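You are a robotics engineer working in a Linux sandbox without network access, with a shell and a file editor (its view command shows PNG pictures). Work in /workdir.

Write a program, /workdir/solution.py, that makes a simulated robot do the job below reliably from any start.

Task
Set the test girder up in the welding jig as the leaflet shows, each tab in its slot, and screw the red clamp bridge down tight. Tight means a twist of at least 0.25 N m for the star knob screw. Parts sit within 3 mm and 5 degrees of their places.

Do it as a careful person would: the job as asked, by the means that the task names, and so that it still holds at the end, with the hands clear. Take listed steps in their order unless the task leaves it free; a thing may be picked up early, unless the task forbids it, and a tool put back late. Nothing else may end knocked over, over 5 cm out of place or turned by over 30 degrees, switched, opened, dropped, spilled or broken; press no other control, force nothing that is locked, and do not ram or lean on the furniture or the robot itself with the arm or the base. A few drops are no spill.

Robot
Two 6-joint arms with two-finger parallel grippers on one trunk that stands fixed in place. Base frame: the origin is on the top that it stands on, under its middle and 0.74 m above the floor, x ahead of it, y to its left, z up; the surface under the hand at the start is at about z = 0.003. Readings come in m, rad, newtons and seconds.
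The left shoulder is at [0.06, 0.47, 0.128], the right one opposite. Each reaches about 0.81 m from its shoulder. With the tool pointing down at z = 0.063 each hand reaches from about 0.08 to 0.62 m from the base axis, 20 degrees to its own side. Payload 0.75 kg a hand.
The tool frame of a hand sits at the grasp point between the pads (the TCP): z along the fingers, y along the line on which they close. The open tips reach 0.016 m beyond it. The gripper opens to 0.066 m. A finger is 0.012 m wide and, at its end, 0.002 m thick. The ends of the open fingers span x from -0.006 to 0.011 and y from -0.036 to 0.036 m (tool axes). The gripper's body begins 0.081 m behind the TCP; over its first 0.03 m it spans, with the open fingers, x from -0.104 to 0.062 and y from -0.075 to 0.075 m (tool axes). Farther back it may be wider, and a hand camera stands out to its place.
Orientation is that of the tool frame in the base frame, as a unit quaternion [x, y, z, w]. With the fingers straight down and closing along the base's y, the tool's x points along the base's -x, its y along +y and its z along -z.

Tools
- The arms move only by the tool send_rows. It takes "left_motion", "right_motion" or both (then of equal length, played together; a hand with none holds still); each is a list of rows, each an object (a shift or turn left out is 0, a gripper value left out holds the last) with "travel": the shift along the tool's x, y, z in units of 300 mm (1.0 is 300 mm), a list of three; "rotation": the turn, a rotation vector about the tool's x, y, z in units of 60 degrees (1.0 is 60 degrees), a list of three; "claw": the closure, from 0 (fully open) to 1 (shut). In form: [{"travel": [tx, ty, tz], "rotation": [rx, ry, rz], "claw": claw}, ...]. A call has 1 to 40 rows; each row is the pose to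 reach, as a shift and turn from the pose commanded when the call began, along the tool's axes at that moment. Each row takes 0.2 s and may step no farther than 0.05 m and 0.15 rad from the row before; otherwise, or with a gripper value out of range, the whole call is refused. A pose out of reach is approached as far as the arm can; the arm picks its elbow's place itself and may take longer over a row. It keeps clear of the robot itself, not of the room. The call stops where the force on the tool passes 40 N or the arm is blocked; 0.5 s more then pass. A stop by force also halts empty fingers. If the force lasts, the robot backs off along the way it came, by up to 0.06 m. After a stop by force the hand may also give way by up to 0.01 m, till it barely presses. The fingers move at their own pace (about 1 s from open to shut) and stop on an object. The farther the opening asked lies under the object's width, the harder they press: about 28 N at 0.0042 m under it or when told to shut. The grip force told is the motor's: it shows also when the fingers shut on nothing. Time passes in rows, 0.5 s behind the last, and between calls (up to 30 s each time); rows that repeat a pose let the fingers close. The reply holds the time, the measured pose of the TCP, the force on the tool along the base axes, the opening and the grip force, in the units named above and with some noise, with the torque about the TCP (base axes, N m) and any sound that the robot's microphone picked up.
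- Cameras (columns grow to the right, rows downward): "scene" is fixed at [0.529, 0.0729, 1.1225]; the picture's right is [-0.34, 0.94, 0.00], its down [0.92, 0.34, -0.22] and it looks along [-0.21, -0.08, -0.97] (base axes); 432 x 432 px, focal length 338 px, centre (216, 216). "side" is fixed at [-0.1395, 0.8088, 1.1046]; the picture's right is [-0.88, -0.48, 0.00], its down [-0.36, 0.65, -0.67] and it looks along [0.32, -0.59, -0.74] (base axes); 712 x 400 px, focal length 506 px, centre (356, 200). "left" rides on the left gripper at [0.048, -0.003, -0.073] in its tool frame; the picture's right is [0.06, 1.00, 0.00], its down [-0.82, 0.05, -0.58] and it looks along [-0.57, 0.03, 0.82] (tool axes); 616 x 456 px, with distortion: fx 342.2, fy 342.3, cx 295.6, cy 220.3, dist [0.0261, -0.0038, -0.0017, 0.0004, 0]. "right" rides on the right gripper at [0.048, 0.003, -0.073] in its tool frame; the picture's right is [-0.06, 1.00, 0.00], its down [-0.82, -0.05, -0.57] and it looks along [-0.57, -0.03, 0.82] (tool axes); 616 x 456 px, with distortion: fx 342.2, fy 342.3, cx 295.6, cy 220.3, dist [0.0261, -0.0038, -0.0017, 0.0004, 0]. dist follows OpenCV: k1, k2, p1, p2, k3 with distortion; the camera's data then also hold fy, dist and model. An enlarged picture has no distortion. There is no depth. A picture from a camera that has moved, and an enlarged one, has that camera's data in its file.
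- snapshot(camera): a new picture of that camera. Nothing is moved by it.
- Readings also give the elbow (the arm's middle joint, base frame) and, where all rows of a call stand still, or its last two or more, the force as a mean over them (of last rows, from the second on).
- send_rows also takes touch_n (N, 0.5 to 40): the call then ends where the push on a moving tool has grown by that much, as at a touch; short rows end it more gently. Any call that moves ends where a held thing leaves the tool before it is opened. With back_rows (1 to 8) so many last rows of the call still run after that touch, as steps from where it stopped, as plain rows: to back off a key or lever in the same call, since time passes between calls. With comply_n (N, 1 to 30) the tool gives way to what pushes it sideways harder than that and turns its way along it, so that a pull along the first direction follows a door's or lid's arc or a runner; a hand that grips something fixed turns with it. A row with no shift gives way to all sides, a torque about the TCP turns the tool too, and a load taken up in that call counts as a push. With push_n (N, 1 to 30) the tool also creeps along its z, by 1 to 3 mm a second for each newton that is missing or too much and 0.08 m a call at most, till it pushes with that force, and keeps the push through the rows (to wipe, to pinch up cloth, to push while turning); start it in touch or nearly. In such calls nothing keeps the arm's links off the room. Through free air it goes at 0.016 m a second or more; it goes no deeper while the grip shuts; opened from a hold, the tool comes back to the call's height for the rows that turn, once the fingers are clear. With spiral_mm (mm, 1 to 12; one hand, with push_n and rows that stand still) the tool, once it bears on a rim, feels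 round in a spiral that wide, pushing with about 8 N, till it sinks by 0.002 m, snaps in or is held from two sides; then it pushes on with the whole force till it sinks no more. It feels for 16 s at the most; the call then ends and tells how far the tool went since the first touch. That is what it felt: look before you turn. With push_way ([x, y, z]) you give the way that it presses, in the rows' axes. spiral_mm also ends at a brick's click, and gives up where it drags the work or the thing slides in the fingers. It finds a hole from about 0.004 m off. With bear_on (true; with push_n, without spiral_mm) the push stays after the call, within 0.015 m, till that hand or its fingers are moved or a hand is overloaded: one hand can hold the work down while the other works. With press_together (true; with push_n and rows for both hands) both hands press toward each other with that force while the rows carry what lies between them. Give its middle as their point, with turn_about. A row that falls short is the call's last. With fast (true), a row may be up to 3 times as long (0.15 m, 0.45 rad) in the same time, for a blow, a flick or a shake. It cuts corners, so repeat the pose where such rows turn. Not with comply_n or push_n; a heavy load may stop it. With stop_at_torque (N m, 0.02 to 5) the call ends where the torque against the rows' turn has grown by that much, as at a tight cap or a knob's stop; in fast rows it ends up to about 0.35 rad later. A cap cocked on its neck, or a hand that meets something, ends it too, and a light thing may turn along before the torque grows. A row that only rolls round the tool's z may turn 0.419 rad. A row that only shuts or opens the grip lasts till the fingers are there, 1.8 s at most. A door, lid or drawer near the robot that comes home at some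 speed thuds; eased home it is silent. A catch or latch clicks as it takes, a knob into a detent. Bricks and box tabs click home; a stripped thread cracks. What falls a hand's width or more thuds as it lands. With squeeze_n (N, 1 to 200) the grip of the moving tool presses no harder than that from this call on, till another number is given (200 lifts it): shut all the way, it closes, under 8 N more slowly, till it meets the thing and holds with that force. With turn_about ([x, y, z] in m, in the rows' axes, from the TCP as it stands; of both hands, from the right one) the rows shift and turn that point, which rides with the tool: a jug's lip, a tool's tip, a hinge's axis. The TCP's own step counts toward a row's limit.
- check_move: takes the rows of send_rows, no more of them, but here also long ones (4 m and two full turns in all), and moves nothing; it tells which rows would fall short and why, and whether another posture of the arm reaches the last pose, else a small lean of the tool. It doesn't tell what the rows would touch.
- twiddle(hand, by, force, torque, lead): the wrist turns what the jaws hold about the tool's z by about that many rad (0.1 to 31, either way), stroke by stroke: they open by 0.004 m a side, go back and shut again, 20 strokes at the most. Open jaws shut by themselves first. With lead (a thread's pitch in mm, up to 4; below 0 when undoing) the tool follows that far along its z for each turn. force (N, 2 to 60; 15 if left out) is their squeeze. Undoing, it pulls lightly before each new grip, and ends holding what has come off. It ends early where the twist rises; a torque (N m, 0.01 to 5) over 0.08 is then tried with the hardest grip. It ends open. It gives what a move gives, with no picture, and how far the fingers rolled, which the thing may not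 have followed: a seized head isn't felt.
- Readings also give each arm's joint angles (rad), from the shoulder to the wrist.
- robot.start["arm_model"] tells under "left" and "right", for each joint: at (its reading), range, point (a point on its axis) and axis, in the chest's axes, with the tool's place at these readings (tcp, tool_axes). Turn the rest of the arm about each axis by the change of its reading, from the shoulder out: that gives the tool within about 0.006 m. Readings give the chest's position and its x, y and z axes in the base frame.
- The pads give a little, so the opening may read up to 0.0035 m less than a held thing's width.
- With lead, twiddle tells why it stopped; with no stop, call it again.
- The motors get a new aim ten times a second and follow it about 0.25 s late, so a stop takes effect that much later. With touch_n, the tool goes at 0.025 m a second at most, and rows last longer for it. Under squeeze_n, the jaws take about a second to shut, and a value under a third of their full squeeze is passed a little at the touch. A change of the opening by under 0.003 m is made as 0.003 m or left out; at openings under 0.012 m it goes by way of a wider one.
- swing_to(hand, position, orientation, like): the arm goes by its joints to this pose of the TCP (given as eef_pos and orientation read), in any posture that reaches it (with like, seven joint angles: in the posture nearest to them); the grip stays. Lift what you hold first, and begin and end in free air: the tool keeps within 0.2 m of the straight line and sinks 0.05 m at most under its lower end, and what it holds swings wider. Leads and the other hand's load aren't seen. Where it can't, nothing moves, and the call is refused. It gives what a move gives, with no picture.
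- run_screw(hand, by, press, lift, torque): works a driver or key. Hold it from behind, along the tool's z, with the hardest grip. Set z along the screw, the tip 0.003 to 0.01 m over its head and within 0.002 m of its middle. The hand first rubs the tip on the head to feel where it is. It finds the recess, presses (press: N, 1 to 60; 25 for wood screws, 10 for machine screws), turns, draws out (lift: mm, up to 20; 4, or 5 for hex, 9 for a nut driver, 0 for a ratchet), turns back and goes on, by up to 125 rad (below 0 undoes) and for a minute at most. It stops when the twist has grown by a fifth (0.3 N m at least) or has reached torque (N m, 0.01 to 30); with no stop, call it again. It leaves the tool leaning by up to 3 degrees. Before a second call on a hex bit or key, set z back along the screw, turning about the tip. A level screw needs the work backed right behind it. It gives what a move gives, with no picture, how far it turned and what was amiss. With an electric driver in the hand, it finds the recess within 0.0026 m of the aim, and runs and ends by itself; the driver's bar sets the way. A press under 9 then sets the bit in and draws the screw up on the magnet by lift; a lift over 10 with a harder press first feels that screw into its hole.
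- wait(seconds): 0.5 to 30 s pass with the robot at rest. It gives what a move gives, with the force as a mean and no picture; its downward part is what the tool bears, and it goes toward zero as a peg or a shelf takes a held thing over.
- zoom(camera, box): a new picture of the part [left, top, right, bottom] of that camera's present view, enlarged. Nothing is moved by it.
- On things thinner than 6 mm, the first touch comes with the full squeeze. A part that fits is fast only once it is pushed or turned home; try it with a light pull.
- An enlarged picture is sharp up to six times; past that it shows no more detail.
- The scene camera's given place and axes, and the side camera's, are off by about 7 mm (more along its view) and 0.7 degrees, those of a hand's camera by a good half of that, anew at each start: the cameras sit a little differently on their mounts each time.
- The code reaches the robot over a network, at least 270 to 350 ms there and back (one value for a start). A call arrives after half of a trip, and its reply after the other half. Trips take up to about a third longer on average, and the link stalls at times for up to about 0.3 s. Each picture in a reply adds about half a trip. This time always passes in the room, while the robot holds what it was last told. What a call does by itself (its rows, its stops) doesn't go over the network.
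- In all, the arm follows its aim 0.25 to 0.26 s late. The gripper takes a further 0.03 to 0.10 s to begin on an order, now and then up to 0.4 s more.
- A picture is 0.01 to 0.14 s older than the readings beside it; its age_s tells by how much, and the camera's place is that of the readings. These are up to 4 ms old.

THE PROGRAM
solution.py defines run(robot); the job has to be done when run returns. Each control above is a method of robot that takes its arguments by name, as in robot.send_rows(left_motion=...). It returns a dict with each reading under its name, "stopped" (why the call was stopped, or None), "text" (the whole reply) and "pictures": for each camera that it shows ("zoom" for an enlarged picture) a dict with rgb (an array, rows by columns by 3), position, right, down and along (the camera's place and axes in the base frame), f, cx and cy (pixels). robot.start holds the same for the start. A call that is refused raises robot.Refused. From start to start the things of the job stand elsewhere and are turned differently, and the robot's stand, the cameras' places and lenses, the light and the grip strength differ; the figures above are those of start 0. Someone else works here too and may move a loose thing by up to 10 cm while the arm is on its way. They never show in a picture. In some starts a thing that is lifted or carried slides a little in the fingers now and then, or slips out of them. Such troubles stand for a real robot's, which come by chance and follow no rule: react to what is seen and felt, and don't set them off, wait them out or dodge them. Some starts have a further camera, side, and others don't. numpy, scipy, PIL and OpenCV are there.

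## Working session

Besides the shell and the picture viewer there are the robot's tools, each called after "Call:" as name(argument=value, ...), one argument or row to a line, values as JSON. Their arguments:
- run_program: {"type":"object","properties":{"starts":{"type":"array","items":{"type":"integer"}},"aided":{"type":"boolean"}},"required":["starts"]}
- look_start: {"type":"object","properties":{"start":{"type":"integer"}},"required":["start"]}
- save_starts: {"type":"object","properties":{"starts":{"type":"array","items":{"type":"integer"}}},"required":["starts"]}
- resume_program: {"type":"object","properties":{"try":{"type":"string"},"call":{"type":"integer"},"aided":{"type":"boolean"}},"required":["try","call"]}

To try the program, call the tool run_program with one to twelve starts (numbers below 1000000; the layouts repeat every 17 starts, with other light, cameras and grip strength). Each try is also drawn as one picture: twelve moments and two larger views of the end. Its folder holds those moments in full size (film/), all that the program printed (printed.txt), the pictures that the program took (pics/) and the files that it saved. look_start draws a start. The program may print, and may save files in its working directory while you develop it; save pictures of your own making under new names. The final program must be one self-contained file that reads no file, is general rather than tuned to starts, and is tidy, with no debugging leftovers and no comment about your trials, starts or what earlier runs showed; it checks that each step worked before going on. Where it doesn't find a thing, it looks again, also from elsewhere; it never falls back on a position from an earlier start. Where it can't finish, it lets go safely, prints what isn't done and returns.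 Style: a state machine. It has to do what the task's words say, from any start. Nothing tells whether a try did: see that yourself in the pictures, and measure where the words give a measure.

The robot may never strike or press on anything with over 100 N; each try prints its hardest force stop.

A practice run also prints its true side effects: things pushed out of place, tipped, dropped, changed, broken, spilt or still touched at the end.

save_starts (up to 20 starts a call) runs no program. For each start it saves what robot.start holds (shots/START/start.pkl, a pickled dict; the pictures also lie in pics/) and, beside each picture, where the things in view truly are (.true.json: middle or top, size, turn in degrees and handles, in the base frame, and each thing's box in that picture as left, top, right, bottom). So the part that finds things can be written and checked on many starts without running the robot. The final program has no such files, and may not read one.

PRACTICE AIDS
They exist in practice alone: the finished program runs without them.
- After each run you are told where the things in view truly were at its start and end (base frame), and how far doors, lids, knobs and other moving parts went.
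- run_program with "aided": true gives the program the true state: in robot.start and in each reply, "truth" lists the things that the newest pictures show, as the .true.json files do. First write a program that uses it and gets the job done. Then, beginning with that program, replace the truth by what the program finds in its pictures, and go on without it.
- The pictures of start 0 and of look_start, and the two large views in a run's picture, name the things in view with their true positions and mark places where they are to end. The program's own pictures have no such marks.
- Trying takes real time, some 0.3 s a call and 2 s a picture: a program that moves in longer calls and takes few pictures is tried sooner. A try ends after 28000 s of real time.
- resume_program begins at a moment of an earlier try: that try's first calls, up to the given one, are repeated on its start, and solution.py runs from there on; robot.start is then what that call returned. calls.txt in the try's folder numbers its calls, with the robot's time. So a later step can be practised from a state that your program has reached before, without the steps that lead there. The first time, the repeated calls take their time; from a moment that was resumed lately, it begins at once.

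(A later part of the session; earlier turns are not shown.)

```bash
cd /workdir; cat src/g_plan.py
```

```text
from f_world import *  # dev

# ---------------------------------------------------------------- ways through the air

LEVERS = np.array([0.7, 0.7, 0.5, 0.25, 0.3, 0.15])
CRUISE = 70 * MM


def clearance(arm, q, obstacles, most, width=None):
    """How far an arm with what it holds is from the obstacles and from itself, up to `most`."""
    *hand, forearm, upper = arm.bodies(q, width)
    hand += [Body(arm.load.shape, hand[-1].pose @ arm.hold)] if arm.load else []
    most = room([forearm, upper], [body for body in obstacles if body is not arm.foot], most)
    return room(hand, obstacles + [upper], most)


def route(arm, goal, obstacles, keep):
    """Joint waypoints to the goal that stay `keep` from the obstacles, less near both ends; None if none is found."""
    def height(q):
        tool = arm.tool(q)
        return min(tool[2, 3] - 16 * MM, Body(arm.load.shape, tool @ arm.hold).bottom if arm.load else 1)

    ends = np.array([(clearance(arm, q, obstacles, keep), height(q)) for q in (arm.q, goal)])
    if ends[1, 0] < 2 * MM:
        return None

    def spare(q):
        away = np.linalg.norm((q - np.array([arm.q, goal])) * LEVERS, axis=1)
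        needed, floor = np.minimum((ends - 3 * MM + 0.15 * away[:, None]).min(0), (keep, CRUISE))
        return min(clearance(arm, q, obstacles, needed + 50 * MM) - needed, height(q) - floor)

    def free(a, b):
        share, length = 0.0, np.abs(b - a) @ LEVERS + 1e-9
        while share < 1:
            left = spare(a + (b - a) * share)
            if left < 0:
                return False
            share += (left + 8 * MM) / length
        return True

    def raised(q, by):
        return q - np.array([0, by, 0, 0, -by * (q[4] < 1.5), 0])

    rng, known = np.random.default_rng(0), {}
    nodes = [arm.q, goal]
    fresh = [raised(q, by) for q in (arm.q, goal, (arm.q + goal) / 2) for by in (0.12, 0.3, 0.55)]
    fresh += [arm.solve(arm.tool(q) @ pose(-Z * back)) for q in (arm.q, goal) for back in (0.05, 0.12)]
    for _ in range(4):
        nodes += [q for q in fresh if q is not None and arm.margin(q) > 0.03 and spare(q) > 0]
        scaled = np.array(nodes) * LEVERS
        lengths = np.linalg.norm(scaled[:, None] - scaled, axis=2) + 0.04
        for _ in range(60):
            for (i, j), is_free in known.items():
                lengths[i, j] = lengths[j, i] = lengths[i, j] * is_free
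            before = dijkstra(lengths, indices=1, return_predecessors=True)[1]
            if before[0] < 0:
                break
            path = [0]
            while path[-1] != 1:
                path.append(before[path[-1]])
            for leg in zip(path, path[1:]):
                if leg not in known:
                    known[leg] = free(nodes[leg[0]], nodes[leg[1]])
                if not known[leg]:
                    break
            else:
                return [nodes[i] for i in path[1:]]
        fresh = [raised(arm.q + (goal - arm.q) * rng.random(), 0.6 * rng.random()) + rng.normal(size=6) * 0.3
                 for _ in range(20)]
    return None


# ---------------------------------------------------------------- places to look from

def outlooks(arm, target, distances, elevations, rolls=(0, 180)):
    """Joint readings at which the hand's camera has the target between and beyond the fingers."""
    out = []
    for distance, elevation, azimuth, roll in itertools.product(distances, elevations, range(0, 360, 20), rolls):
        turn = rot(Z * azimuth * DEG) @ rot(Y * (90 + elevation) * DEG)
        eye = target - turn[:, 2] * distance
        turn = turn @ rot(Z * roll * DEG) @ rot(Y * 24 * DEG)
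        q = arm.solve(pose(eye - turn @ arm.eye[:3, 3], turn), 0.12, False)
        if q is not None and abs(q[3]) < 2:
            out.append(q)
    return out


def vantage(arm, options, merit, subject, obstacles, keep, hiders=None):
    """Of the options with room for the arm, the best by its merit times the share of the subject in sight."""
    best, lens = (0, None), arm.lens
    for bound, q in sorted(((merit(q), q) for q in options), key=lambda entry: -entry[0]):
        if bound <= best[0]:
            break
        if clearance(arm, q, obstacles, keep, OPEN) >= keep:
            lens.pose = arm.camera(q)
            lens.blind = arm.fingers(lens.pose @ inv(arm.eye), OPEN)
            points = edge_rows(lens, [subject])[:, :3]
            points = points[::len(points) // 60 + 1]
            share = lens.sees(points, obstacles if hiders is None else hiders).mean()
            best = max(best, (bound * min(1.0, share / 0.75) ** 2, q), key=lambda entry: entry[0])
    return best[1]


# ---------------------------------------------------------------- picking and placing

# The bridge may be taken a little askew where there is no other way; it comes square as the fingers close.
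SKEWS = [nudged(np.eye(4), np.r_[0, 0, 0, X * skew * DEG], PINCH / 2) for skew in (0, -7, 7, -13, 13)]


class Stance:
    """One arm at a part with one grip: how wide it opens, how far it backs off and how far it lifts."""

    def __init__(self, arm, grip, local, at, q, cost):
        self.arm, self.grip, self.local, self.at, self.tool, self.q = arm, grip, local, at, at @ local, q
        stretch, upward_gaze = max(0.0, 0.95 - q[2]), max(0.0, self.tool[2, :3] @ arm.eye[:3, 2] + 0.55)
        self.cost = (cost + grip.cost / 2 + 0.05 / arm.margin(q) + 0.2 * q[3] ** 2 + 0.03 * q[5] ** 2
                     + 30 * stretch ** 2 + 3 * upward_gaze)
        self.opening = self.back = self.rise = None

    def vet(self, body, obstacles, slack):
        """Work out the ways in and out; returns what tight room adds to the cost, or None where there is none."""
        arm, tool, width = self.arm, self.tool, self.grip.width
        if room(arm.fingers(tool, width), obstacles, 0) < -slack or not self.arm_fits(tool, obstacles + [body]):
            return None
        for play in np.array([9, 6, 4, 2.5]) * MM:
            self.opening = min(OPEN, width + 2 * play)
            self.back = self.way_out(body, obstacles, slack, play / 3)
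            if self.back:
                break
        else:
            return None
        for self.rise in np.arange(20, 150, 10) * MM:
            lifted = shifted(tool, Z * self.rise)
            fingers = arm.fingers(lifted, width)
            if room(fingers, obstacles, 2 * MM) < 2 * MM - slack or not self.arm_fits(lifted, obstacles):
                return None
            if room(fingers + [Body(body.shape, shifted(body.pose, Z * self.rise))], obstacles, 13 * MM) > 12 * MM:
                return (9 * MM / play - 1) * 0.6
        return None

    def arm_fits(self, tool, obstacles):
        q = self.arm.solve(tool, min(0.04, self.arm.margin(self.q) / 2), False)
        if q is None or np.abs(q - self.q).max() > 1:
            return False
        palm, *limbs = self.arm.links(q)[1]
        return (room([palm], obstacles + limbs[1:], 8 * MM) >= 8 * MM
                and room(limbs, [body for body in obstacles if body is not self.arm.foot], 12 * MM) >= 12 * MM)

    def way_out(self, body, obstacles, slack, needed):
        """How far the open hand backs off till it is well clear, or None."""
        for back in np.array([0, 8, 18, 30, 45, 60, 80, 100]) * MM:
            tool = self.tool @ pose(-Z * back)
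            free = room(self.arm.fingers(shifted(tool, Z * (3 * MM + slack)), self.opening), obstacles, 16 * MM)
            own = room(self.arm.fingers(tool, self.opening), [body], 16 * MM) if back else 0
            if free < needed or own < 0 or (back > 40 * MM and not self.arm_fits(tool, obstacles + [body])):
                return None
            if back > 40 * MM and min(free, own) > 15 * MM:
                return back
        return None


class Site:
    """A pose of a part, with the stances for it; they are vetted only when they are asked for.

    Stances are chosen with room to spare, which a `lenient` site does not ask for.
    """

    def __init__(self, kind, at, holds, obstacles, seat, lenient):
        self.body, self.obstacles, self.seat = Body(kind.shape, at), obstacles, seat
        self.slack, margin = (2.5 * MM, 0.025) if lenient else (0.3 * MM, 0.06)
        self.options, self.vetted = {}, {}
        skews = SKEWS if kind is BRIDGE and not seat else SKEWS[:1]
        for arm, grip in holds:
            stances = []
            for twin, skew in itertools.product(kind.twins, skews):
                local = twin @ grip.tool @ skew
                tool = at @ local
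                q = arm.solve(tool, margin, False) if tool[2, 2] < 0.1 + 0.1 * lenient else None
                if q is not None:
                    stances.append(Stance(arm, grip, local, at, q, 14 * abs(skew[1, 2])))
            if stances:
                self.options[arm, grip] = sorted(stances, key=lambda stance: stance.cost)

    def stance(self, hold):
        if hold not in self.vetted:
            best = None
            for stance in self.options.get(hold, ()):
                if best and stance.cost >= best.cost:
                    break
                extra = stance.vet(self.body, self.obstacles, self.slack)
                if extra is not None:
                    stance.cost += extra
                    best = stance if not best or stance.cost < best.cost else best
            self.vetted[hold] = best
        return self.vetted[hold]


class Move:
    """One carrying of a part by one arm to a seat; `cost` includes the moves that have to follow."""

    def __init__(self, part, pick, place, seat, cost):
        self.part, self.pick, self.place, self.seat, self.cost = part, pick, place, seat, cost


def cheapest_move(part, start, end, limit=math.inf):
    """The cheapest move between two sites, or None where there is none under the limit."""
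    best = None
    bounds = {hold: start.options[hold][0].cost + end.options[hold][0].cost + part.failures.count(hold)
              for hold in start.options if hold in end.options}
    for hold in sorted(bounds, key=bounds.get):
        if bounds[hold] >= limit:
            break
        if end.stance(hold) and start.stance(hold):
            cost = start.stance(hold).cost + end.stance(hold).cost + part.failures.count(hold)
            if cost < limit:
                best, limit = Move(part, start.stance(hold), end.stance(hold), end.seat, cost), cost
    return best


class Planner:
    """Chooses the next move: straight to a seat, by way of berths, or to get a thing out of the way."""

    RELAY = 4

    def __init__(self, world, arms):
        self.world, self.arms = world, arms

    def site(self, part, seat=None, without=(), holds=None, lenient=False):
        """Where a part lies, or a seat for it; it has no stances while a loose thing is in the part's own way."""
        at, obstacles = seat.pose if seat else part.pose, self.world.bodies(part, *without)
        loose = [other for other in self.world.parts if not other.seat and other in obstacles]
        passage = [Body(part.shape, shifted(at, Z * height * MM)) for height in (0 if seat else 8, 16, 30)]
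        if any(body.distance(other, 0) < (0 if seat else -2.5 * MM) for body in passage for other in loose):
            holds = []
        elif holds is None:
            arms = [arm for arm in self.arms if norm(at[:3, 3] - arm.chain.shoulder) < 0.85]
            holds = list(itertools.product(arms, part.kind.grips))
        return Site(part.kind, at, holds, obstacles, seat, lenient)

    def again(self, part, seat):
        return cheapest_move(part, self.site(part), self.site(part, seat))

    def direct(self, parts, seats, without=()):
        best, ends = None, {}
        for part in parts:
            start = self.site(part, None, without)
            for seat in seats:
                near = norm(part.place - seat.pose[:3, 3]) < 0.15
                if near or seat not in ends:
                    end = self.site(part, seat, without)
                    ends.update({} if near else {seat: end})
                best = cheapest_move(part, start, end if near else ends[seat], best.cost if best else math.inf) or best
        return best

    def relayed(self, part, seat, without=()):
        """The first of two or three moves that bring a part to a seat."""
        start, end = self.site(part, None, without), self.site(part, seat, without)
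        if not any(map(start.stance, start.options)) or not any(map(end.stance, end.options)):
            return None
        firsts, lasts, best = [], [], None
        for berth in self.world.berths(part, seat.pose[:3, 3]):
            if best and berth.cost + self.RELAY + 1 > best.cost:
                break
            site = self.site(part, berth, without)
            first, last = cheapest_move(part, start, site), cheapest_move(part, site, end)
            if first and last:
                first.cost += last.cost + berth.cost + self.RELAY
                best = first if not best or first.cost < best.cost else best
            elif first or last:
                (firsts if first else lasts).append((site, first or last))
        if best:
            return best
        firsts, lasts = (sorted(legs, key=lambda leg: leg[0].seat.cost + leg[1].cost)[:8] for legs in (firsts, lasts))
        for (one, first), (two, last) in itertools.product(firsts, lasts):
            middle = cheapest_move(part, one, two)
            if middle:
                first.cost += middle.cost + last.cost + one.seat.cost + two.seat.cost + 2 * self.RELAY
                return first
        return None

    def toward(self, parts, seats, without=()):
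        """The cheapest first move of one of the parts toward one of the seats."""
        best = self.direct(parts, seats, without)
        if best and best.cost < self.RELAY + 2:
            return best
        pairs = sorted(itertools.product(parts, seats), key=lambda pair: norm(pair[0].place - pair[1].pose[:3, 3]))
        for part, seat in pairs:
            move = self.relayed(part, seat, without)
            if move:
                return best if best and best.cost < move.cost else move
        return best

    def aside(self, part, holds=None):
        """The cheapest move of a part to a berth off the jig."""
        start, best = self.site(part, holds=holds), None
        for berth in self.world.berths(part, part.place):
            if berth.on is not self.world.jig and (not best or berth.cost < best.cost):
                move = cheapest_move(part, start, self.site(part, berth, holds=holds))
                if move:
                    move.cost += berth.cost
                    best = move if not best or move.cost < best.cost else best
        return best

    def held(self, arm, grip, seats):
        """The cheapest move of what an arm holds, as it now lies in the fingers, to one of the seats."""
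        hold, best = (arm, Grip(inv(arm.hold), grip.width, 0)), None
        for seat in seats:
            if not best or seat.cost < best[0]:
                place = self.site(arm.load, seat, holds=[hold], lenient=True).stance(hold)
                if place and (not best or seat.cost + place.cost < best[0]):
                    best = (seat.cost + place.cost, place, seat)
        return best and best[1:]

    def next_move(self, seats):
        loose = [part for part in self.world.parts if not part.seat]
        parts = [part for part in loose if part.kind is seats[0].kind]
        alike = [part for part in self.world.parts if part.seat and part.kind is seats[0].kind]
        move = self.toward(parts, seats)
        if move:
            return move
        wanted = parts + [Body(seat.kind.shape, shifted(seat.pose, Z * 30 * MM)) for seat in seats]
        gaps = {other: min(other.distance(body, 0.1) for body in wanted + [self.world.jig] if body is not other)
                for other in loose}
        for other in sorted(gaps, key=gaps.get)[:4]:
            if gaps[other] < 0.1 and self.toward([part for part in parts if part is not other], seats, [other]):
                move = self.aside(other)
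                if move:
                    return move
        return self.direct([part for part in alike if self.toward(parts, [part.seat], [part])], seats)
```

```bash
cd /workdir; cat src/e_arm.py
```

```text
from d_vision import *  # dev

# ---------------------------------------------------------------- one arm

OPEN = 66 * MM
STAGE = 6.5 * MM
PINCH = np.array([4, 0, 12]) * MM
WAIST_INWARD, WAIST_OUTWARD = 1.345, 1.13
# Standard deviations of what is unknown: joint offsets, sag, the base's shift and tilt, the camera's mount.
FAULTS = np.r_[np.array([3, 3, 3, 3, 3, 6, 0.2, 0.2, 0.4, 0.4]) * DEG, np.array([20, 20, 4]) * MM, 0.6 * DEG,
               0.6 * DEG, np.full(3, 3 * MM), np.full(3, 0.4 * DEG)]
# How far the command leads a joint that comes to rest going down, and going up; what each N m on the shoulder adds.
FRICTION = np.array([(-2.3, -12, -12, -2, -5.5, -2), (2.5, 10, 2, 3, 2, 2.3)]) * 1e-3
DROOP = np.array([(0, -4.6, 0, 0, 0, 0), (0, -2.3, 0, 0, 0, 0)]) * 1e-3


class Arm:
    """Moves one arm, and learns where its camera and fingers truly are for given joint readings."""

    def __init__(self, robot, hand):
        self.robot, self.hand = robot, hand
        self.chain = Chain(robot.start["arm_model"][hand], np.array(robot.start["chest position"]))
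        self.side = np.sign(self.chain.shoulder[1])
        self.foot = Body(ARM_BASE, pose(self.chain.shoulder * (1, 1, 0)))
        self.limits = self.chain.range.copy()
        self.limits[0] = sorted((-self.side * WAIST_INWARD, self.side * WAIST_OUTWARD))
        self.limits[4, 0] = 0.12
        self.limits[2, 0] = self.chain.crook + 0.15
        self.sightings, self.load, self.hold = [], None, None
        self.read(robot.start)
        self.command, self.friction, self.heading, self.unsure = self.q, FRICTION.copy(), np.ones(6, int), 0.0
        self.lens = View(robot.start["pictures"][hand])
        self.mount = inv(read_pose(robot.start, hand)) @ self.lens.given
        self.eye, self.eye_cov = self.mount, spread(3, 0.3)
        self.believe(np.zeros(len(FAULTS)), np.diag(FAULTS ** 2))
        outward = rot(Z * self.side * 62 * DEG)
        self.rest = self.chain.inverse(pose(self.foot.place + outward @ (0.3, 0, 0.25), outward @ rot(Y * math.pi)))

    def read(self, reply):
        self.reading = list(reply[self.hand + "_joint angles"])
        q = self.chain.inverse(read_pose(reply, self.hand), self.chain.joints(self.reading))
        self.q = self.chain.joints(self.reading) if q is None else q
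        self.width = reply[self.hand + "_gripper_width"]
        self.twist = -read_pose(reply, self.hand)[:3, 2] @ reply[self.hand + "_torque"]
        if self.load:
            self.load.pose = self.tool() @ self.hold

    # -- the learnt model

    def believe(self, faults, cov):
        self.faults, self.cov = faults, cov
        self.base = nudged(np.eye(4), np.r_[faults[10:15], 0], self.chain.shoulder)
        self.bracket = nudged(self.mount, faults[15:])

    def weights(self, q):
        """The rough torque of gravity on the four middle joints."""
        upper, fore = self.chain.upper * math.sin(q[1] + self.chain.crook), self.chain.fore * math.sin(q[1] + q[2])
        c, s, roll, pitch = math.cos(q[1] + q[2]), math.sin(q[1] + q[2]), q[3], q[4]
        hand = 0.81 * (c * math.cos(roll) * math.sin(pitch) + s * math.cos(pitch))
        return np.array([20 * upper + 12.5 * fore + hand, 12.5 * fore + hand,
                         -0.81 * s * math.sin(roll) * math.sin(pitch),
                         0.81 * (c * math.sin(pitch) + s * math.cos(roll) * math.cos(pitch))])

    def offsets(self, q):
        return self.faults[:6] + np.r_[0, self.faults[6:10] * self.weights(q), 0]

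    def camera(self, q):
        return self.base @ self.chain.forward(q + self.offsets(q)) @ self.bracket

    def tool(self, q=None):
        return self.camera(self.q if q is None else q) @ inv(self.eye)

    def slopes(self, q):
        """How the camera's pose changes with each of the faults."""
        flange, points, axes = self.chain.frames(q + self.offsets(q))
        flange, points, axes = self.base @ flange, apply(self.base, points), axes @ self.base[:3, :3].T
        eye = apply(flange, self.bracket[:3, 3])
        joints = np.vstack([np.cross(axes, eye - points).T, axes.T])
        tilts = np.vstack([np.cross([X, Y], eye - self.chain.shoulder).T, np.eye(3)[:, :2]])
        return np.hstack([joints, joints[:, 1:5] * self.weights(q), np.eye(6)[:, :3], tilts,
                          np.kron(np.eye(2), flange[:3, :3])])

    def doubt(self, q):
        """The covariance of the camera's pose."""
        slopes = self.slopes(q)
        return slopes @ self.cov @ slopes.T + (spread(1.5, 0.4) if self.load else spread(0.6, 0.15))

    def trim(self, view):
        """Make the model agree, hereabouts, with a view whose pose has been found from a fixture."""
        self.base = view.pose @ inv(self.camera(view.q)) @ self.base

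    def untrim(self):
        self.believe(self.faults, self.cov)

    def learn(self, view, cov):
        """Take in a view whose pose has been found from a fixture."""
        self.untrim()
        self.sightings.append((view.q, view.pose, np.linalg.inv(cov + spread(0.25, 0.06))))
        for _ in range(3 if len(self.sightings) < 6 else 1):
            firmness, pull = np.diag(FAULTS ** -2), -self.faults / FAULTS ** 2
            for q, seen, weight in self.sightings:
                slopes, miss = self.slopes(q), gap(self.camera(q), seen)
                weight = weight / max(1.0, miss @ weight @ miss / 40) if len(self.sightings) > 5 else weight
                firmness = firmness + slopes.T @ weight @ slopes
                pull = pull + slopes.T @ weight @ miss
            cov = np.linalg.inv(firmness)
            self.believe(self.faults + cov @ pull, cov)

    def learn_fingers(self, view):
        """Find from their outline where the fingers lie before the camera."""
        view.blind = []
        tool = view.pose @ inv(self.eye)
        turn = np.kron(np.eye(2), tool[:3, :3])
        fit = align([view], self.fingers(tool, self.width), [], view.eye, turn @ self.eye_cov @ turn.T)
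        if fit.support > 0.4:
            self.eye = inv(fit.moved(tool)) @ view.pose
            self.eye_cov = turn.T @ fit.cov @ turn + spread(0.2, 0.03)
        return fit.support > 0.4

    def solve(self, tool, margin=0.06, exact=True):
        """The joint readings that bring the true tool to a pose, or None."""
        q = self.chain.inverse(inv(self.base) @ tool @ self.eye @ inv(self.bracket))
        if q is None:
            return None
        q = q - (self.offsets(q - self.faults[:6]) if exact else self.faults[:6])
        q[5] = wrap(q[5])
        return q if self.margin(q) >= margin else None

    def margin(self, q):
        return float(min((q - self.limits[:, 0]).min(), (self.limits[:, 1] - q).min()))

    def joints_for(self, tool):
        q = self.solve(tool, 0.0)
        if q is None:
            raise Trouble(f"a pose is out of the {self.hand} arm's reach")
        return q

    # -- its bodies

    @staticmethod
    def fingers(tool, width):
        return [Body(shape, tool @ pose(Y * side * width / 2)) for side, shape in FINGERS.items()]

    def links(self, q):
        """The tool's pose, and the palm, the forearm and the upper arm."""
        flange, points, axes = self.chain.frames(q + self.offsets(q))
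        tool = self.base @ flange @ self.bracket @ inv(self.eye)
        limbs = [Body(shape, self.base @ pose(points[i], axes_from(axes[1], points[i + 1] - points[i])))
                 for shape, i in ((FOREARM, 2), (UPPER_ARM, 1))]
        return tool, [Body(PALM, tool)] + limbs

    def bodies(self, q=None, width=None):
        tool, links = self.links(self.q if q is None else q)
        return self.fingers(tool, self.width if width is None else width) + links

    # -- its camera

    def look(self, target=None, size=0.1):
        """A view of the hand's camera; with a target, enlarged to about that size round it."""
        self.lens.pose = self.camera(self.q)
        frame = np.array([self.lens.width, self.lens.height])
        share = 1 if target is None else max(0.2, size * self.lens.focal[1] / norm(target - self.lens.eye) / frame[1])
        if share > 0.85:
            picture = self.robot.snapshot(camera=self.hand)["pictures"][self.hand]
        else:
            corner = np.clip(self.lens.project(target) - frame * share / 2, 0, frame * (1 - share))
            box = [int(v) for v in np.r_[corner, corner + frame * share]]
            picture = self.robot.zoom(camera=self.hand, box=box)["pictures"]["zoom"]
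        view = View(picture)
        q = self.chain.inverse(view.given @ inv(self.mount), self.q)
        view.q = self.q if q is None else q
        view.pose, view.cov = self.camera(view.q), self.doubt(view.q)
        view.blind = self.fingers(view.pose @ inv(self.eye), self.width)
        return view

    # -- its moves

    def send(self, commands, claw=None, **options):
        """Play rows that lead through commanded joint angles; returns why they were cut short, if they were."""
        reply = None
        for first in range(0, len(commands), 40):
            back = inv(self.chain.forward(self.command))
            steps = [back @ self.chain.forward(q) for q in commands[first:first + 40]]
            rows = [{"travel": (step[:3, 3] / 0.3).tolist(), "rotation": (rotvec(step[:3, :3]) / (60 * DEG)).tolist(),
                     **({} if claw is None else {"claw": claw})} for step in steps]
            reply = self.robot.send_rows(**{self.hand + "_motion": rows}, **options)
            self.command = commands[first + len(rows) - 1]
            self.read(reply)
            cut = reply["stopped"] or ("out of reach" in reply["text"] and "out of reach")
            if cut or "push_n" in options:
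                self.sync()
                return cut or None
        return None

    def leads(self, q):
        """How far the command has to lead each joint, going down and going up."""
        return self.friction + DROOP * self.weights(q)[0]

    def aim(self, q):
        return q + self.leads(q)[self.heading, range(6)]

    def sync(self):
        """Give the robot a whole command for where the arm is; rows only tell it changes."""
        self.command = self.q + self.leads(self.q).mean(0)
        at = self.chain.forward(self.command)
        with contextlib.suppress(self.robot.Refused):
            self.read(self.robot.swing_to(hand=self.hand, position=at[:3, 3].tolist(), like=self.reading,
                                          orientation=Rotation.from_matrix(at[:3, :3]).as_quat().tolist()))

    def relax(self):
        """Stop pressing on whatever the tool touches."""
        self.send([self.q + self.leads(self.q).mean(0)] * 2)

    def play(self, commands):
        cut = self.send(commands + commands[-1:])
        if cut:
            raise Trouble(f"the {self.hand} arm stopped: {cut}")

    def follow(self, waypoints, stride=0.04, last_stride=None):
        """Go through joint waypoints, with each command ahead of its joint by that joint's friction."""
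        before, commands = self.heading.copy(), [self.command]
        here, turned, last = self.q, self.q, np.zeros(6)
        for q in waypoints:
            heading = np.where(np.abs(q - here) > 7e-4, q > here, self.heading).astype(int)
            turned = np.where(heading != self.heading, here, turned)
            self.heading = heading
            if last.any() and unit(last) @ unit(q - here) < 0.8:
                commands.append(commands[-1])
            for share in (0.15, 1):
                commands += self.between(commands[-1], self.aim(here + (q - here) * share),
                                         last_stride if last_stride and q is waypoints[-1] else stride)
            self.unsure += 1.5 * norm(q - here)
            here, last = q, q - here
        self.play(commands[1:])
        self.learn_friction(before, (self.q - turned) * (2 * self.heading - 1) > 1e-3)

    def learn_friction(self, before, moved):
        ahead, behind = (self.heading, range(6)), (1 - self.heading, range(6))
        self.unsure /= self.unsure + 1
        surprise = self.command - self.aim(self.q)
        surprise *= np.maximum(self.unsure, 1 - 5e-3 / np.maximum(np.abs(surprise), 1e-6)) * np.where(moved, 1, 0.7)
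        self.friction[ahead] += surprise
        self.friction[behind] += surprise * np.where(self.heading == before, 0.7, 0.3)
        self.friction += (FRICTION - self.friction) * 0.08
        band = np.maximum(self.friction[1] - self.friction[0], 0.5 * np.ptp(FRICTION, axis=0))
        self.friction[behind] = self.friction[ahead] + band * (1 - 2 * self.heading)

    def between(self, a, b, stride):
        count = 1
        while True:
            steps = [a + (b - a) * k / count for k in range(count + 1)]
            poses = [self.chain.forward(q) for q in steps]
            worst = max(max(norm(g[:3]) / stride, norm(g[3:]) / 0.13) for g in map(gap, poses, poses[1:]))
            if worst <= 1:
                return steps[1:]
            count = max(count + 1, int(count * worst))

    def line(self, *tools):
        """Joint waypoints along straight lines from where the tool is through the given poses."""
        out, here = [], self.tool()
        for tool in tools:
            step = gap(here, tool)
            count = int(max(norm(step[:3]) / 0.03, norm(step[3:]) / 0.15)) + 1
            out += [self.joints_for(blend(here, tool, k / count)) for k in range(1, count + 1)]
            here = tool
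        if np.abs(np.diff([self.q] + out, axis=0)).max() > 1.2:
            raise Trouble(f"the {self.hand} wrist would have to turn over")
        return out

    def miss(self, tool, way, points):
        """How far points that ride with the tool are from where that pose would have them: across a way, and along."""
        miss = apply(self.tool(), points) - apply(tool, points)
        return np.linalg.norm(np.cross(miss, way), axis=1).max(), float((miss @ way).mean())

    def reach(self, tool, within, stride=0.012):
        """Go straight to a pose, and on toward it while the tool stays short."""
        for _ in range(3):
            self.follow(self.line(tool), stride)
            if norm(self.tool()[:3, 3] - tool[:3, 3]) < within:
                break

    def poise(self, tool, way, points, within, back=10 * MM):
        """Come to a pose exactly: slowly, and with every joint last moving as it will on the way ahead."""
        q = self.joints_for(tool)
        behind = shifted(tool, -way * back)
        lean = self.joints_for(behind) - q
        lean = np.sign(lean + 1e-4) * np.maximum(np.abs(lean), np.array([3, 7, 5, 3, 4, 3]) * 1e-3)
        for _ in range(3):
            self.follow(self.line(behind)[:-1] + [q + lean, q + 0.75 * lean, q], 0.008, max(1.1 * MM, within))
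            across, along = self.miss(tool, way, points)
            if across < within and abs(along) < 2.5 * MM:
                break

    def advance(self, tool, way, beyond, firmness=1.0):
        """Go on to a pose and a little beyond, in stages so short that a blocked tool presses only lightly.

        Returns how far the tool stays short of the pose.
        """
        short = (tool[:3, 3] - self.tool()[:3, 3]) @ way
        while True:
            q = self.joints_for(shifted(tool, -way * max(short - firmness * STAGE, -beyond)))
            self.play(self.between(self.command, self.aim(q), 1.6 * MM))
            before, short = short, (tool[:3, 3] - self.tool()[:3, 3]) @ way
            if before - firmness * STAGE <= -beyond or before - short < 0.25 * STAGE or short < 0.5 * MM - beyond:
                return short

    def spread_fingers(self, width):
        self.send([self.command], claw=float(np.clip(1 - width / OPEN, 0, 1)))

    def take(self, part, hold):
        """Note that the fingers hold a part, whose pose in the tool's frame is `hold`; or none."""
        self.load, self.hold = part, hold
        self.unsure += 3

    def press(self, force, **options):
        """Push what is held straight down."""
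        return self.send([self.command] * 3, push_n=force, push_way=(-self.tool()[2, :3]).tolist(), **options)

    def roll(self, to, pace=0.4, **options):
        """Turn the last joint alone to an angle; returns why that was cut short, if it was."""
        start = self.command
        count = int(abs(to - start[5]) / pace) + 1
        commands = [np.r_[start[:5], angle] for angle in np.linspace(start[5], to, count + 1)[1:]] + [np.r_[start[:5], to]]
        batch = min(40, int(3 / pace))
        for first in range(0, count + 1, batch):
            cut = self.send(commands[first:first + batch], **options)
            if cut:
                return cut
        return None

    def slides(self):
        """Guesses at the held part's pose: as it was, or slid and turned between the pads, or pushed up there."""
        tool, part, guesses = self.tool(), self.load, []
        for scale, up, odds in ((0.25, 0, 0), (1.2, 0, 3), (1.2, 7, 5), (3, 0, 8)):
            slide = spread((3 * scale, 0.3, 3 * scale), np.array([0.3, 5, 0.3]) * scale + (0.6, 0, 0.6), tool[:3, :3])
            cov = part.spinless(repivot(slide, apply(tool, PINCH), part.spot)) + part.loose(0.3, 0.3)
            guesses.append((shifted(part.pose, Z * up * MM), cov, odds))
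        return guesses
```

```bash
cd /workdir; cat src/h_crew.py; cat src/c_models.py
```

```text
from g_plan import *  # dev

# ---------------------------------------------------------------- both arms in the room

CEILING = Body(boxes(((-300, 900), (-900, 900), (0, 130)), grain=400), np.eye(4))


class Crew:
    """Gets the arms about and looks at things."""

    def __init__(self, robot):
        self.robot = robot
        self.arms = [Arm(robot, hand) for hand in HANDS]
        self.world = World([arm.foot for arm in self.arms])
        self.scene = None

    def other(self, arm):
        return self.arms[arm is self.arms[0]]

    def obstacles(self, arm):
        return self.world.bodies(arm.load) + self.other(arm).bodies()

    def travel(self, arm, q):
        """Bring an arm to joint readings; the other one goes to rest if it is in the way."""
        if np.abs(arm.q - q).max() < 0.02:
            return
        other = self.other(arm)
        keep = (25 if min(len(a.sightings) for a in self.arms) > 3 else 55) * MM
        path = route(arm, q, self.obstacles(arm), keep)
        if not path and not other.load and q is not arm.rest:
            self.travel(other, other.rest)
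        path = path or route(arm, q, self.obstacles(arm), keep) or route(arm, q, self.obstacles(arm), keep / 2)
        if not path:
            raise Trouble(f"there is no free way for the {arm.hand} arm")
        arm.untrim()
        arm.follow(path, 0.03 if arm.load else 0.04)

    def make_way(self, arm, joints):
        """Send the other arm to rest if it is near any of these postures."""
        other = self.other(arm)
        if clearance(other, other.q, [body for q in joints for body in arm.bodies(q)], 45 * MM) < 45 * MM:
            self.travel(other, other.rest)

    def scene_view(self):
        """A sharp view of the whole table from the fixed camera, with the arms out of the way."""
        for arm in self.arms:
            self.travel(arm, arm.rest)
        whole = self.robot.snapshot(camera="scene")["pictures"]["scene"]
        view, tiles = View(whole), []
        half = min(view.width, view.height) // 6
        for x, y in itertools.product((0.1, 0.45), (-0.55, -0.2, 0.15, 0.5)):
            centre = np.clip(view.project(np.array([x, y, 0.0])), half, (view.width - half, view.height - half))
            box = [int(v) for v in np.r_[centre - half, centre + half]]
            tiles.append(self.robot.zoom(camera="scene", box=box)["pictures"]["zoom"])
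        self.scene = self.from_afar(mosaic(whole, tiles, 3))
        return self.scene

    def from_afar(self, view):
        view.cov = spread((7, 7, 12), 0.7, view.pose[:3, :3])
        view.blind = [body for arm in self.arms for body in arm.bodies()]
        return view

    def overviews(self):
        """Views of the whole table, from one camera after another."""
        yield self.scene_view()
        yield self.scene_view()
        if "side" in self.robot.start["pictures"]:
            yield self.from_afar(View(self.robot.snapshot(camera="side")["pictures"]["side"]))
        for arm in self.arms:
            q = arm.solve(pose((0.3, arm.side * 0.2, 0.38), rot(Y * 150 * DEG)))
            if q is not None:
                self.travel(arm, q)
                yield arm.look()

    def sight(self, arm, target, size=None):
        """A hand's view, with its pose and the arm's model corrected by the fixture nearest to the target."""
        view = arm.look(target if size else None, size)
        view.blind += self.other(arm).bodies()
        world, below = self.world, [np.r_[target[:2], 5 * MM]]
        fixtures = sorted(world.fixtures, key=lambda body: body.shape.distance(apply(inv(body.pose), below), 1))
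        if np.trace(view.cov[:3, :3]) > (8 * MM) ** 2:
            fixtures = fixtures[:1]
            self.place_by_rings(view)
        for fixture in fixtures:
            if world.anchor(view, fixture):
                if not arm.load:
                    arm.learn(view, view.cov + spread(0.8, 0.2) * (fixture is not world.jig))
                arm.trim(view)
                break
        if arm.load:
            arm.load.pose = view.pose @ inv(arm.eye) @ arm.hold
        return view

    def place_by_rings(self, view):
        jig = self.world.jig
        pairs = ring_pairs(view, jig.pose)
        if pairs:
            fit = fit_points(view, apply(jig.pose, pairs[0]), pairs[1], view.eye, view.cov)
            view.pose, view.cov = fit.unmoved(view.pose), 4 * fit.cov + spread(1, 0.3)

    def look_at(self, arm, subject, merit, distances, elevations, obstacles=(), stay=True):
        """Bring a hand's camera to the best place from which it sees the subject; returns whether there is one."""
        options = outlooks(arm, subject.middle, distances, elevations) + [arm.q] * stay
        q = vantage(arm, options, merit, subject, self.obstacles(arm) + list(obstacles), 35 * MM)
        if q is not None:
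            self.travel(arm, q)
            if arm.width < OPEN - 4 * MM:
                arm.spread_fingers(OPEN)
        return q is not None

    def nearest_arms(self, point):
        return sorted(self.arms, key=lambda arm: norm(point - arm.chain.shoulder))

    def examine(self, part, pick=None):
        """Find a part again from near by, if possible near the stance that picks it; returns whether it is there."""
        arms = [pick.arm, self.other(pick.arm)] if pick else self.nearest_arms(part.spot)
        faces, eyes = unit(1 / part.shape.half), []

        def merit(q):
            eye = arm.camera(q)[:3, 3]
            broadside = min(1.0, np.abs(unit(eye - part.spot) @ part.pose[:3, :3]) @ faces / 0.5)
            effort = 0.7 * norm((q - near) * LEVERS) + 0.3 * abs(q[5] - near[5]) + 0.5 * abs(q[3])
            return broadside ** 2 * math.exp(-effort) * all(norm(eye - other) > 0.12 for other in eyes)

        for arm in np.repeat(arms, 2):
            near = pick.q if pick and arm is pick.arm else arm.q
            if len(eyes) < 2 and self.look_at(arm, part, merit, (0.24, 0.3), (40, 55, 70)):
                view = self.sight(arm, part.spot)
                if self.world.review(view, part):
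                    part.doubtful = False
                    return True
                eyes.append(view.eye)
        self.world.parts.remove(part)
        return False

    def settle_doubts(self):
        """Examine the doubtful parts; returns whether all of them were there."""
        return all([self.examine(part) for part in self.world.parts[:] if part.doubtful])

    def watch(self, arm, subject, postures):
        """Bring the other hand's camera to where it sees the subject from the side on which the fingers close."""
        observer, closing = self.other(arm), arm.tool(postures[0])[:3, 1]
        own = unit(subject.middle - arm.camera(postures[0])[:3, 3])

        def merit(q):
            ray = subject.middle - observer.camera(q)[:3, 3]
            aspect = 0.3 * norm(np.cross(own, unit(ray))) ** 2 + (closing @ unit(ray)) ** 2
            effort = 0.25 * norm((q - observer.q) * LEVERS) + 0.1 * abs(q[3]) + 0.15 * (q is not observer.q)
            return aspect / max(norm(ray), 0.26) * math.exp(-effort)

        self.look_at(observer, subject, merit, (0.26, 0.33, 0.42), (25, 38, 52),
                     [body for q in postures for body in arm.bodies(q)])

    def sweep(self, kinds, hint):
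        """Search the table with the hands' cameras until no part of these kinds is missing, the likely places first."""
        world = self.world
        across = world.jig.place[1] + np.arange(-0.55, 0.56, 0.05)
        cells = np.array(list(itertools.product(np.arange(0, 0.71, 0.05), across, [35 * MM])))
        weight = 1.0 + 4 * ~self.scene.sees(cells, world.bodies())
        for fixture in world.fixtures:
            weight += 3 * fixture.hides(self.scene.eye, cells * (1, 1, 0))
        for body in world.stand + [world.leaflet] * bool(world.leaflet):
            weight *= ~body.hides(body.middle + Z, cells * (1, 1, 0.3))
        if world.block:
            weight *= 1 + 4 * (np.linalg.norm(cells - world.block.middle, axis=1) < 0.4)
        if hint is not None:
            weight *= 1 + 50 * np.exp(-np.linalg.norm((cells - hint)[:, :2], axis=1) / 0.08)
        apart = np.linalg.norm(cells[:, None] - cells, axis=2)
        while weight.any() and any(map(world.missing, kinds)):
            cell = (np.exp(-(apart / 0.09) ** 2) @ weight * (weight > 0)).argmax()
            for arm in self.nearest_arms(cells[cell]):
                if self.look_at(arm, Body(DISC.shape, pose(cells[cell])),
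                                lambda q: math.exp(-0.5 * norm((q - arm.q) * LEVERS) - 0.5 * abs(q[3])),
                                (0.3, 0.36), (50, 70), stay=False):
                    view = self.sight(arm, cells[cell])
                    world.find_missing(view, cells[cell], 0.22)
                    weight[view.sees(cells, world.bodies()) & (apart[cell] < 0.17)] = 0
                    break
            weight[apart[cell] < 0.06] = 0

    def calibrate(self, arm):
        """Learn an arm's faults from views of the jig, each taken where its camera's pose is least known."""
        for width in (12 * MM, 36 * MM, OPEN):
            arm.spread_fingers(width)
            arm.learn_fingers(arm.look())
        jig, views = self.world.jig, []
        options = outlooks(arm, jig.place, (0.27, 0.36), (45, 65, 85), (0, 60, 120, 180, 240, 300))
        options = [q for q in options if room(arm.bodies(q)[:3], [CEILING], 30 * MM) >= 30 * MM]
        noise = np.linalg.inv(spread(1, 0.3))

        def merit(q):
            if not arm.sightings:
                return math.exp(-abs(q[3]) - 0.2 * abs(q[5])) * arm.camera(q)[2, 3]
            return np.linalg.slogdet(np.eye(6) + arm.doubt(q) @ noise)[1] * math.exp(-0.1 * norm((q - arm.q) * LEVERS))

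        for _ in range(12):
            q = vantage(arm, options, merit, jig, self.obstacles(arm), 60 * MM)
            if q is None or len(arm.sightings) >= 6:
                break
            options = [option for option in options if np.abs(option - q).max() > 0.25]
            self.travel(arm, q)
            known = len(arm.sightings)
            view = self.sight(arm, jig.place)
            views += [view] * (len(arm.sightings) > known)
        if len(views) < 4:
            raise Trouble(f"the {arm.hand} camera does not make out the jig")
        return views
from b_shape import *  # dev

# ---------------------------------------------------------------- the fixtures and the robot

JIG_TOP, BRIDGE_TOP = 30 * MM, 85 * MM
DISC_HOLES = [(0, 125), (50, 75), (-50, 75), (50, -75), (-50, -75), (0, -125)]
STUD_HOLE = (50, -125)
INSERTS = [(50, 0), (-50, 0)]
JIG_HOLES = [(x, y) for x in (-50, 0, 50) for y in range(-125, 126, 50)]
BLOCK_HOLES = [(x, y, 26) for x in (-152, -77) for y in (-0.5, -75.5, -150.5)] + [(0, 0, 46)]
SCREW_HOLES = [(0, -76, 46), (0, -151, 46)]
RACK_ROW = np.arange(-112.5, 113, 45)


def at(x=0, y=0, z=0, turn=None):
    """A pose from a place in millimetres."""
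    return pose(np.array([x, y, z], float) * MM, turn)


def jig_shape():
    s = Shape()
    s.box((-85, 85), (-160, 160), (-30, 0), weight=0)
    s.box((-30, 30), (-178, 178), (-30, -20), weight=0)
    s.slot(0, 0, 0, 170, 320)
    for hole in JIG_HOLES:
        paint = YELLOW if hole in DISC_HOLES else GREEN if hole == STUD_HOLE else PLAIN
        if paint:
            s.mark((*hole, 0.2), 13.05, paint)
            s.mark((*hole, 0.2), 8.1, paint, False)
        else:
            s.mark((*hole, 0), 7.85, weight=0.5)
    for hole in INSERTS:
        s.mark((*hole, 0.2), 9.05, YELLOW)
        s.mark((*hole, 0.2), 5, YELLOW, False)
    return s.done(8)


def rack_shape():
    s = Shape(PLAIN, 4)
    s.box((-36.1, 263.7), (-135.1, 135.1), (0, 10), WOOD, 1.5)
    for side in (-1, 1):
        s.box((-32, 121.5), sorted((side * 64.3, side * 75.9)), (10, 20))
        s.box(sorted((159 + side * 3.5, 159 + side * 10.8)), (-90, 90), (10, 22))
        for y in RACK_ROW:
            wider = 0.5 * (y < -50)
            s.box((212, 239.7), sorted((y + side * (3.25 + wider), y + side * (9 + wider))), (10, 22))
        for x in (-24.1, 133.6):
            s.mark((x, side * 123.15, 11), 6, WOOD, False, weight=2)
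    return s.done(8)


def block_shape():
    s = Shape(WOOD, 4)
    s.box((-186, -38), (-187.2, 36.1), (0, 26))
    s.box((-38, 32), (-187.2, 36.1), (0, 46))
    for hole in BLOCK_HOLES[:-1]:
        s.mark(hole, 8, weight=2)
    for hole in SCREW_HOLES:
        s.mark(hole, 4.8, weight=2)
    for y in (24.2, -174.8):
        s.mark((-114, y, 26.5), 6.5, WOOD, False)
    return s.done(8)


def leaflet_shape():
    """The tent card with its darkest pictures; the origin is the middle of its front foot."""
    s = Shape(PLAIN, 6)
    up = unit((150, 0, 261))
    face = np.cross(up, Y)
    s.solid([up * h + Y * y for h in (0, 301) for y in (-210, 210)] + [(205, y, 0) for y in (-210, 210)])
    for corners, paint, weight in ((((-210, 0), (-210, 301), (210, 301), (210, 0)), PLAIN, 0.7),
                                   (((-188, 12), (-188, 78), (-65, 78), (-65, 12)), BLACK, 3),
                                   (((124, 202), (108, 227), (176, 249), (196, 224)), BLACK, 2),
                                   (((-12, 12), (-32, 38), (62, 66), (85, 39)), BLACK, 1)):
        ring = [Y * y + up * h for y, h in corners]
        for a, b in zip(ring, ring[1:] + ring[:1]):
            s.edge(a, b, face, face, unit(np.cross(face, b - a)), paint, weight)
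    return s.done(25)


def boxes(*spans, grain=15):
    s = Shape()
    for span in spans:
        s.box(*span, weight=0)
    return s.done(grain)


def columns(*profiles):
    s = Shape()
    for profile in profiles:
        s.lathe(profile, weight=0)
    return s.done(20)


def finger_shape(side):
    """One finger, with the origin on its pad."""
    s = Shape(BLACK, 1.5)
    flip, face = np.array([1, side, 1]), unit((1, 0, -1))
    for a, b, inward in (((-0.96, -0.09, 15.82), (7, -0.05, 15.82), (0, 0, -1)),
                         ((-0.96, -0.09, 15.82), (-17.89, 4.68, -30), (1, 1, 0)),
                         ((8.92, 1.64, 15.82), (15.09, 15.04, -15), (-1, -1, 0))):
        s.edge(a * flip, b * flip, face, face, inward * flip)
    cuts = [((-1, 8.9), (0, 1.7), 15.8), ((-12.4, 15.1), (3.1, 15), -15), ((-24, 22), (5, 36), -81)]
    for pair in zip(cuts, cuts[1:]):
        s.solid([(x, side * y, z) for xs, ys, z in pair for x in xs for y in ys])
    return s.done(4)


JIG, RACK, BLOCK, LEAFLET = jig_shape(), rack_shape(), block_shape(), leaflet_shape()
FINGERS = {side: finger_shape(side) for side in (-1, 1)}
PALM = boxes(((-30, 62), (-75, 75), (-111, -81)), ((-104, -30), (-35, 35), (-140, -81)),
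             ((34, 66), (-22, 22), (-100, -74)), ((-45, 45), (-42, 42), (-225, -111)), grain=12)
FOREARM = boxes(((-30, 30), (-35, 35), (100, 300)), ((-42, 42), (-52, 52), (-40, 100)))
UPPER_ARM = boxes(((-65, 35), (-55, 55), (0, 330)))
ARM_BASE = columns([(108, 0), (108, 22)], [(72, 22), (72, 150)])
POLE = columns([(58, 0), (58, 60)], [(36, 60), (36, 650)])


# ---------------------------------------------------------------- the parts

class Grip:
    """A way to hold a part: the tool's pose in the part's frame, the width between the pads and a cost."""

    def __init__(self, tool, width, cost):
        self.tool, self.width, self.cost = tool, width, cost


class Kind:
    """A sort of part.

    `twins` map it onto itself, `rests` are the ways it can lie on a level top (a tilt, and the turn after which
    it looks the same), `propped` are ways to lean on something and `spot` is a point in its main colour. A round
    part with lobes is handled as if it had none, but it is looked for at `spins` that lie `spin` apart.
    """

    def __init__(self, name, shape, spot, twins, rests, propped=(), lobes=0):
        self.name, self.shape, self.spot = name, shape, np.array(spot) * MM
        self.twins, self.round, self.grips = twins, len(twins) > 8, []
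        self.spin = 2 * math.pi / lobes / 3 if lobes else 0
        self.spins = [yawed((0, 0, 0), spin) for spin in sorted({0, -self.spin, self.spin}, key=abs)]
        self.rests = [self.resting(tilt, period) for tilt, period in rests]
        self.propped = [self.resting(tipped(Y, lean), 360) for lean in propped]

    def resting(self, tilt, period):
        place = -tilt @ self.spot
        place[2] = -(self.shape.hull @ tilt[2]).min()
        return pose(place, tilt), period * DEG

    def twin_near(self, own, other):
        """Of the poses in which the part is as it is in its own, the nearest to the other one."""
        if self.round:
            return pose(own[:3, 3], turn_between(other[:3, 2], own[:3, 2]) @ other[:3, :3])
        return max((own @ twin for twin in self.twins), key=lambda t: np.vdot(t[:3, :3], other[:3, :3]))

    def hold(self, tips, closing, reaching, width, leans=(0,), cost=0.0, sunk=0.0):
        """Add grips with the fingertips down to the point `tips`, or `sunk` past it, leaning by so many degrees."""
        for sign in (1,) if self.round else (1, -1):
            for lean in sorted({side * lean for lean in leans for side in (1, -1)}):
                turn = axes_from(np.multiply(closing, sign), reaching) @ rot(Y * lean * DEG)
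                place = np.array(tips, float) - turn @ (4, 0, 15.8 - sunk)
                if not sunk:
                    place -= unit(reaching) * 5 * abs(math.sin(lean * DEG))
                self.grips.append(Grip(at(*place, turn), width * MM, cost + (lean / 50) ** 2))
        return self


ROUND = [yawed((0, 0, 0), k * 15 * DEG) for k in range(24)]
TWOFOLD = [np.eye(4), yawed((0, 0, 0), math.pi)]
UPRIGHT = np.eye(3)
LEANS = (0, 10, 20, 30, 40, 50, 60)


def reversible(height):
    """The twins of a plate that is the same upside down."""
    return TWOFOLD + [twin @ at(z=height, turn=rot(Y * math.pi)) for twin in TWOFOLD]


def tipped(axis, degrees):
    return rot(axis * degrees * DEG)


def disc_kind():
    s = Shape(YELLOW, 2)
    s.lathe([(20.6, 0), (21.4, 0.8), (21.4, 10.7), (18.4, 14)])
    s.lathe([(6, -20), (7.5, -18.5), (7.5, 0)], paint=PLAIN)
    s.mark((0, 0, 14), 5.85, YELLOW, False)
    rests = [(UPRIGHT, 0), (tipped(Y, 54), 360), (tipped(Y, 90), 360), (tipped(Y, 180), 0)]
    kind = Kind("stop disc", s.done(), (0, 0, 7), ROUND, rests, (27, 135))
    kind.hold((0, 0, 2.2), Y, -Z, 42.8, LEANS)
    return kind.hold((0, 0, 6), Y, -Z, 42.8, (75, 90, 110, 130, 150, 180), 1, sunk=4)


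def stud_kind():
    s = Shape(YELLOW, 2)
    s.lathe([(6, -20), (7.5, -18.5), (7.5, 0)])
    s.lathe([(13, 0), (13, 6)])
    s.lathe([(7.9, 6), (7.9, 26)])
    s.lathe([(11.9, 26), (11.9, 42), (9.9, 44)])
    s.mark((0, 0, 44), 7.85, GREEN)
    rests = [(UPRIGHT, 0), (tipped(Y, 92), 360), (tipped(Y, 180), 0)]
    kind = Kind("brass stud", s.done(), (0, 0, 34), ROUND, rests, (30, 60, 125))
    return kind.hold((0, 0, 34), Y, -Z, 23.8, LEANS + (75, 90, 110, 130, 150, 180), sunk=5)


def flange_kind(name, slots):
    s = Shape()
    s.box((-28, 28), (-103, 103), (0, 6))
    for x, y, width, length in slots:
        s.slot(x, y, 6, width, length)
        s.slot(x, y, 0, width, length, -Z)
    kind = Kind(name, s.done(), (0, 0, 3), reversible(6), [(UPRIGHT, 180)])
    return kind.hold((0, 0, 0.7), X, -Z, 56, (0,)).hold((0, 0, 0.2), X, -Z, 56, LEANS[1:5])


def plate_shape(width, height, thick, tabs, tab, both_ends=False):
    """An upright plate across y, with the origin in the middle of the edge that it stands on."""
    s = Shape(PLAIN, 2)
    s.box((-width / 2, width / 2), (-thick / 2, thick / 2), (0, height))
    for x, (root, way) in itertools.product(tabs, [(0, -1)] + [(height, 1)] * both_ends):
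        s.block([(x + i * (tab / 2 - chamfer), j * (thick / 2 - chamfer), root + way * out)
                 for out, chamfer in ((0, 0), (4.2, 0), (5.5, 1.3)) for i in (-1, 1) for j in (-1, 1)], weight=0.8)
    return s.fuse().done()


def web_kind():
    shape = plate_shape(185, 60, 5, (-45, 45), 20, True)
    kind = Kind("web", shape, (0, 0, 30), reversible(60), [(UPRIGHT, 180), (tipped(X, 90), 180)])
    kind.hold((0, 0, 42), Y, -Z, 5, LEANS[:5])
    return kind.hold((0, -2, 30), Z, Y, 60, (0,), 2)


def small_plate_kind(name, width, height, thick, tab):
    shape = plate_shape(width, height, thick, (0,), tab)
    kind = Kind(name, shape, (0, 0, height / 2), TWOFOLD, [(UPRIGHT, 180), (tipped(X, 90), 360)])
    for x in (0, -4, 4) if width < 40 else (0,):
        kind.hold((x, 0, height - 16), Y, -Z, thick, LEANS[:5], 0.3 * (width > 40) + 0.1 * bool(x))
    kind.hold((0, 0, height - 16), X, -Z, width, LEANS[:6], 0.5 * (width < 40))
    return kind.hold((0, thick / 2 - 0.5, height - 22), X, Y, width, (0, 30, 45), 2)


def bridge_kind():
    s = Shape(RED)
    s.box((-74, 74), (-12, 12), (72, 85))
    for side in (-1, 1):
        s.box(sorted((side * 64, side * 74)), (-12, 12), (0, 72))
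        s.box(sorted((side * 28.7, side * 41)), (-12, 12), (67, 72), weight=0.5)
        s.mark((side * 50, 0, 85), 5.5, RED, False)
        s.mark((side * 50, 0, 72), 5.5, RED, False, -Z)
    rests = [(UPRIGHT, 180), (tipped(X, 90), 360), (tipped(X, 180), 180)]
    kind = Kind("clamp bridge", s.fuse().done(), (0, 0, 78.5), TWOFOLD, rests)
    kind.hold((0, 0, 74.5), Y, -Z, 24, LEANS)
    kind.hold((0, 0, 78.5), Y, -Z, 24, (75, 180), 2, sunk=4)
    kind.hold((0, 0, 78.5), Z, Y, 13, (0, 20, 40), 2, sunk=8)
    kind.hold((20, 0, 74.5), Y, -Z, 24, LEANS, 2)
    return kind.hold((69, 0, 50), X, -Z, 10, (50, 60, 75, 90, 110, 135), 8, sunk=8)


def screw_kind():
    s = Shape(BLACK, 2)
    s.lathe([(3.95, -95.5), (4.85, -94.6), (4.85, 0)], paint=PLAIN, weight=0.8)
    s.lathe([(10, 0), (10, 11.3)])
    rim = ((17.2, -math.pi / 7), (19.6, -0.117), (20.05, 0), (19.6, 0.117), (17.2, math.pi / 7))
    levels = ((0.87, 11.3), (1, 13.3), (1, 24), (0.89, 26.7))
    for lobe in np.arange(7) * 2 * math.pi / 7:
        s.block([(0, 0, 11.3), (0, 0, 26.7)] + [rot(Z * (lobe + aside)) @ (-radius * scale, 0, z)
                                                for radius, aside in rim for scale, z in levels])
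    rests = [(tipped(Y, 82.8), 360), (tipped(Y, 180), 360 / 7)]
    kind = Kind("star knob screw", s.fuse().done(), (0, 0, 19), ROUND, rests, (15, 45, 66, 105), 7)
    kind.hold((0, 0, 20), Y, -Z, 38, (0, 20, 30, 40, 50, 60, 70, 82), sunk=7)
    return kind.hold((0, 0, -20), Y, -Z, 9.5, (70, 82, 95, 110, 130), 2, sunk=4)


WEB_SLOTS = [(0, side * 45, 5.5, 20.7) for side in (-1, 1)]
END_SLOTS = [(0, side * 96, 30.8, 6.6) for side in (-1, 1)]
STIFFENER_SLOTS = [(x, y, 12.6, 5.5) for x in (15.5, -15.5) for y in (-28, 28)]

DISC, STUD, WEB, BRIDGE, SCREW = disc_kind(), stud_kind(), web_kind(), bridge_kind(), screw_kind()
BOTTOM_FLANGE = flange_kind("bottom flange", WEB_SLOTS + END_SLOTS + STIFFENER_SLOTS)
TOP_FLANGE = flange_kind("top flange", WEB_SLOTS)
STIFFENER = small_plate_kind("stiffener", 24, 59, 5, 12)
END_PLATE = small_plate_kind("end plate", 56, 60, 6, 30)

KNOB = Grip(at(z=28, turn=axes_from(Y, -Z)), 38 * MM, 0)
ALONG = tipped(Z, 90)
RACK_PLACES = ([(BOTTOM_FLANGE, at(0, 0, 20)), (TOP_FLANGE, at(89.5, 0, 20)), (WEB, at(159, 0, 10, ALONG))]
               + [(END_PLATE if y < -50 else STIFFENER, at(226, y, 10)) for y in RACK_ROW])
```

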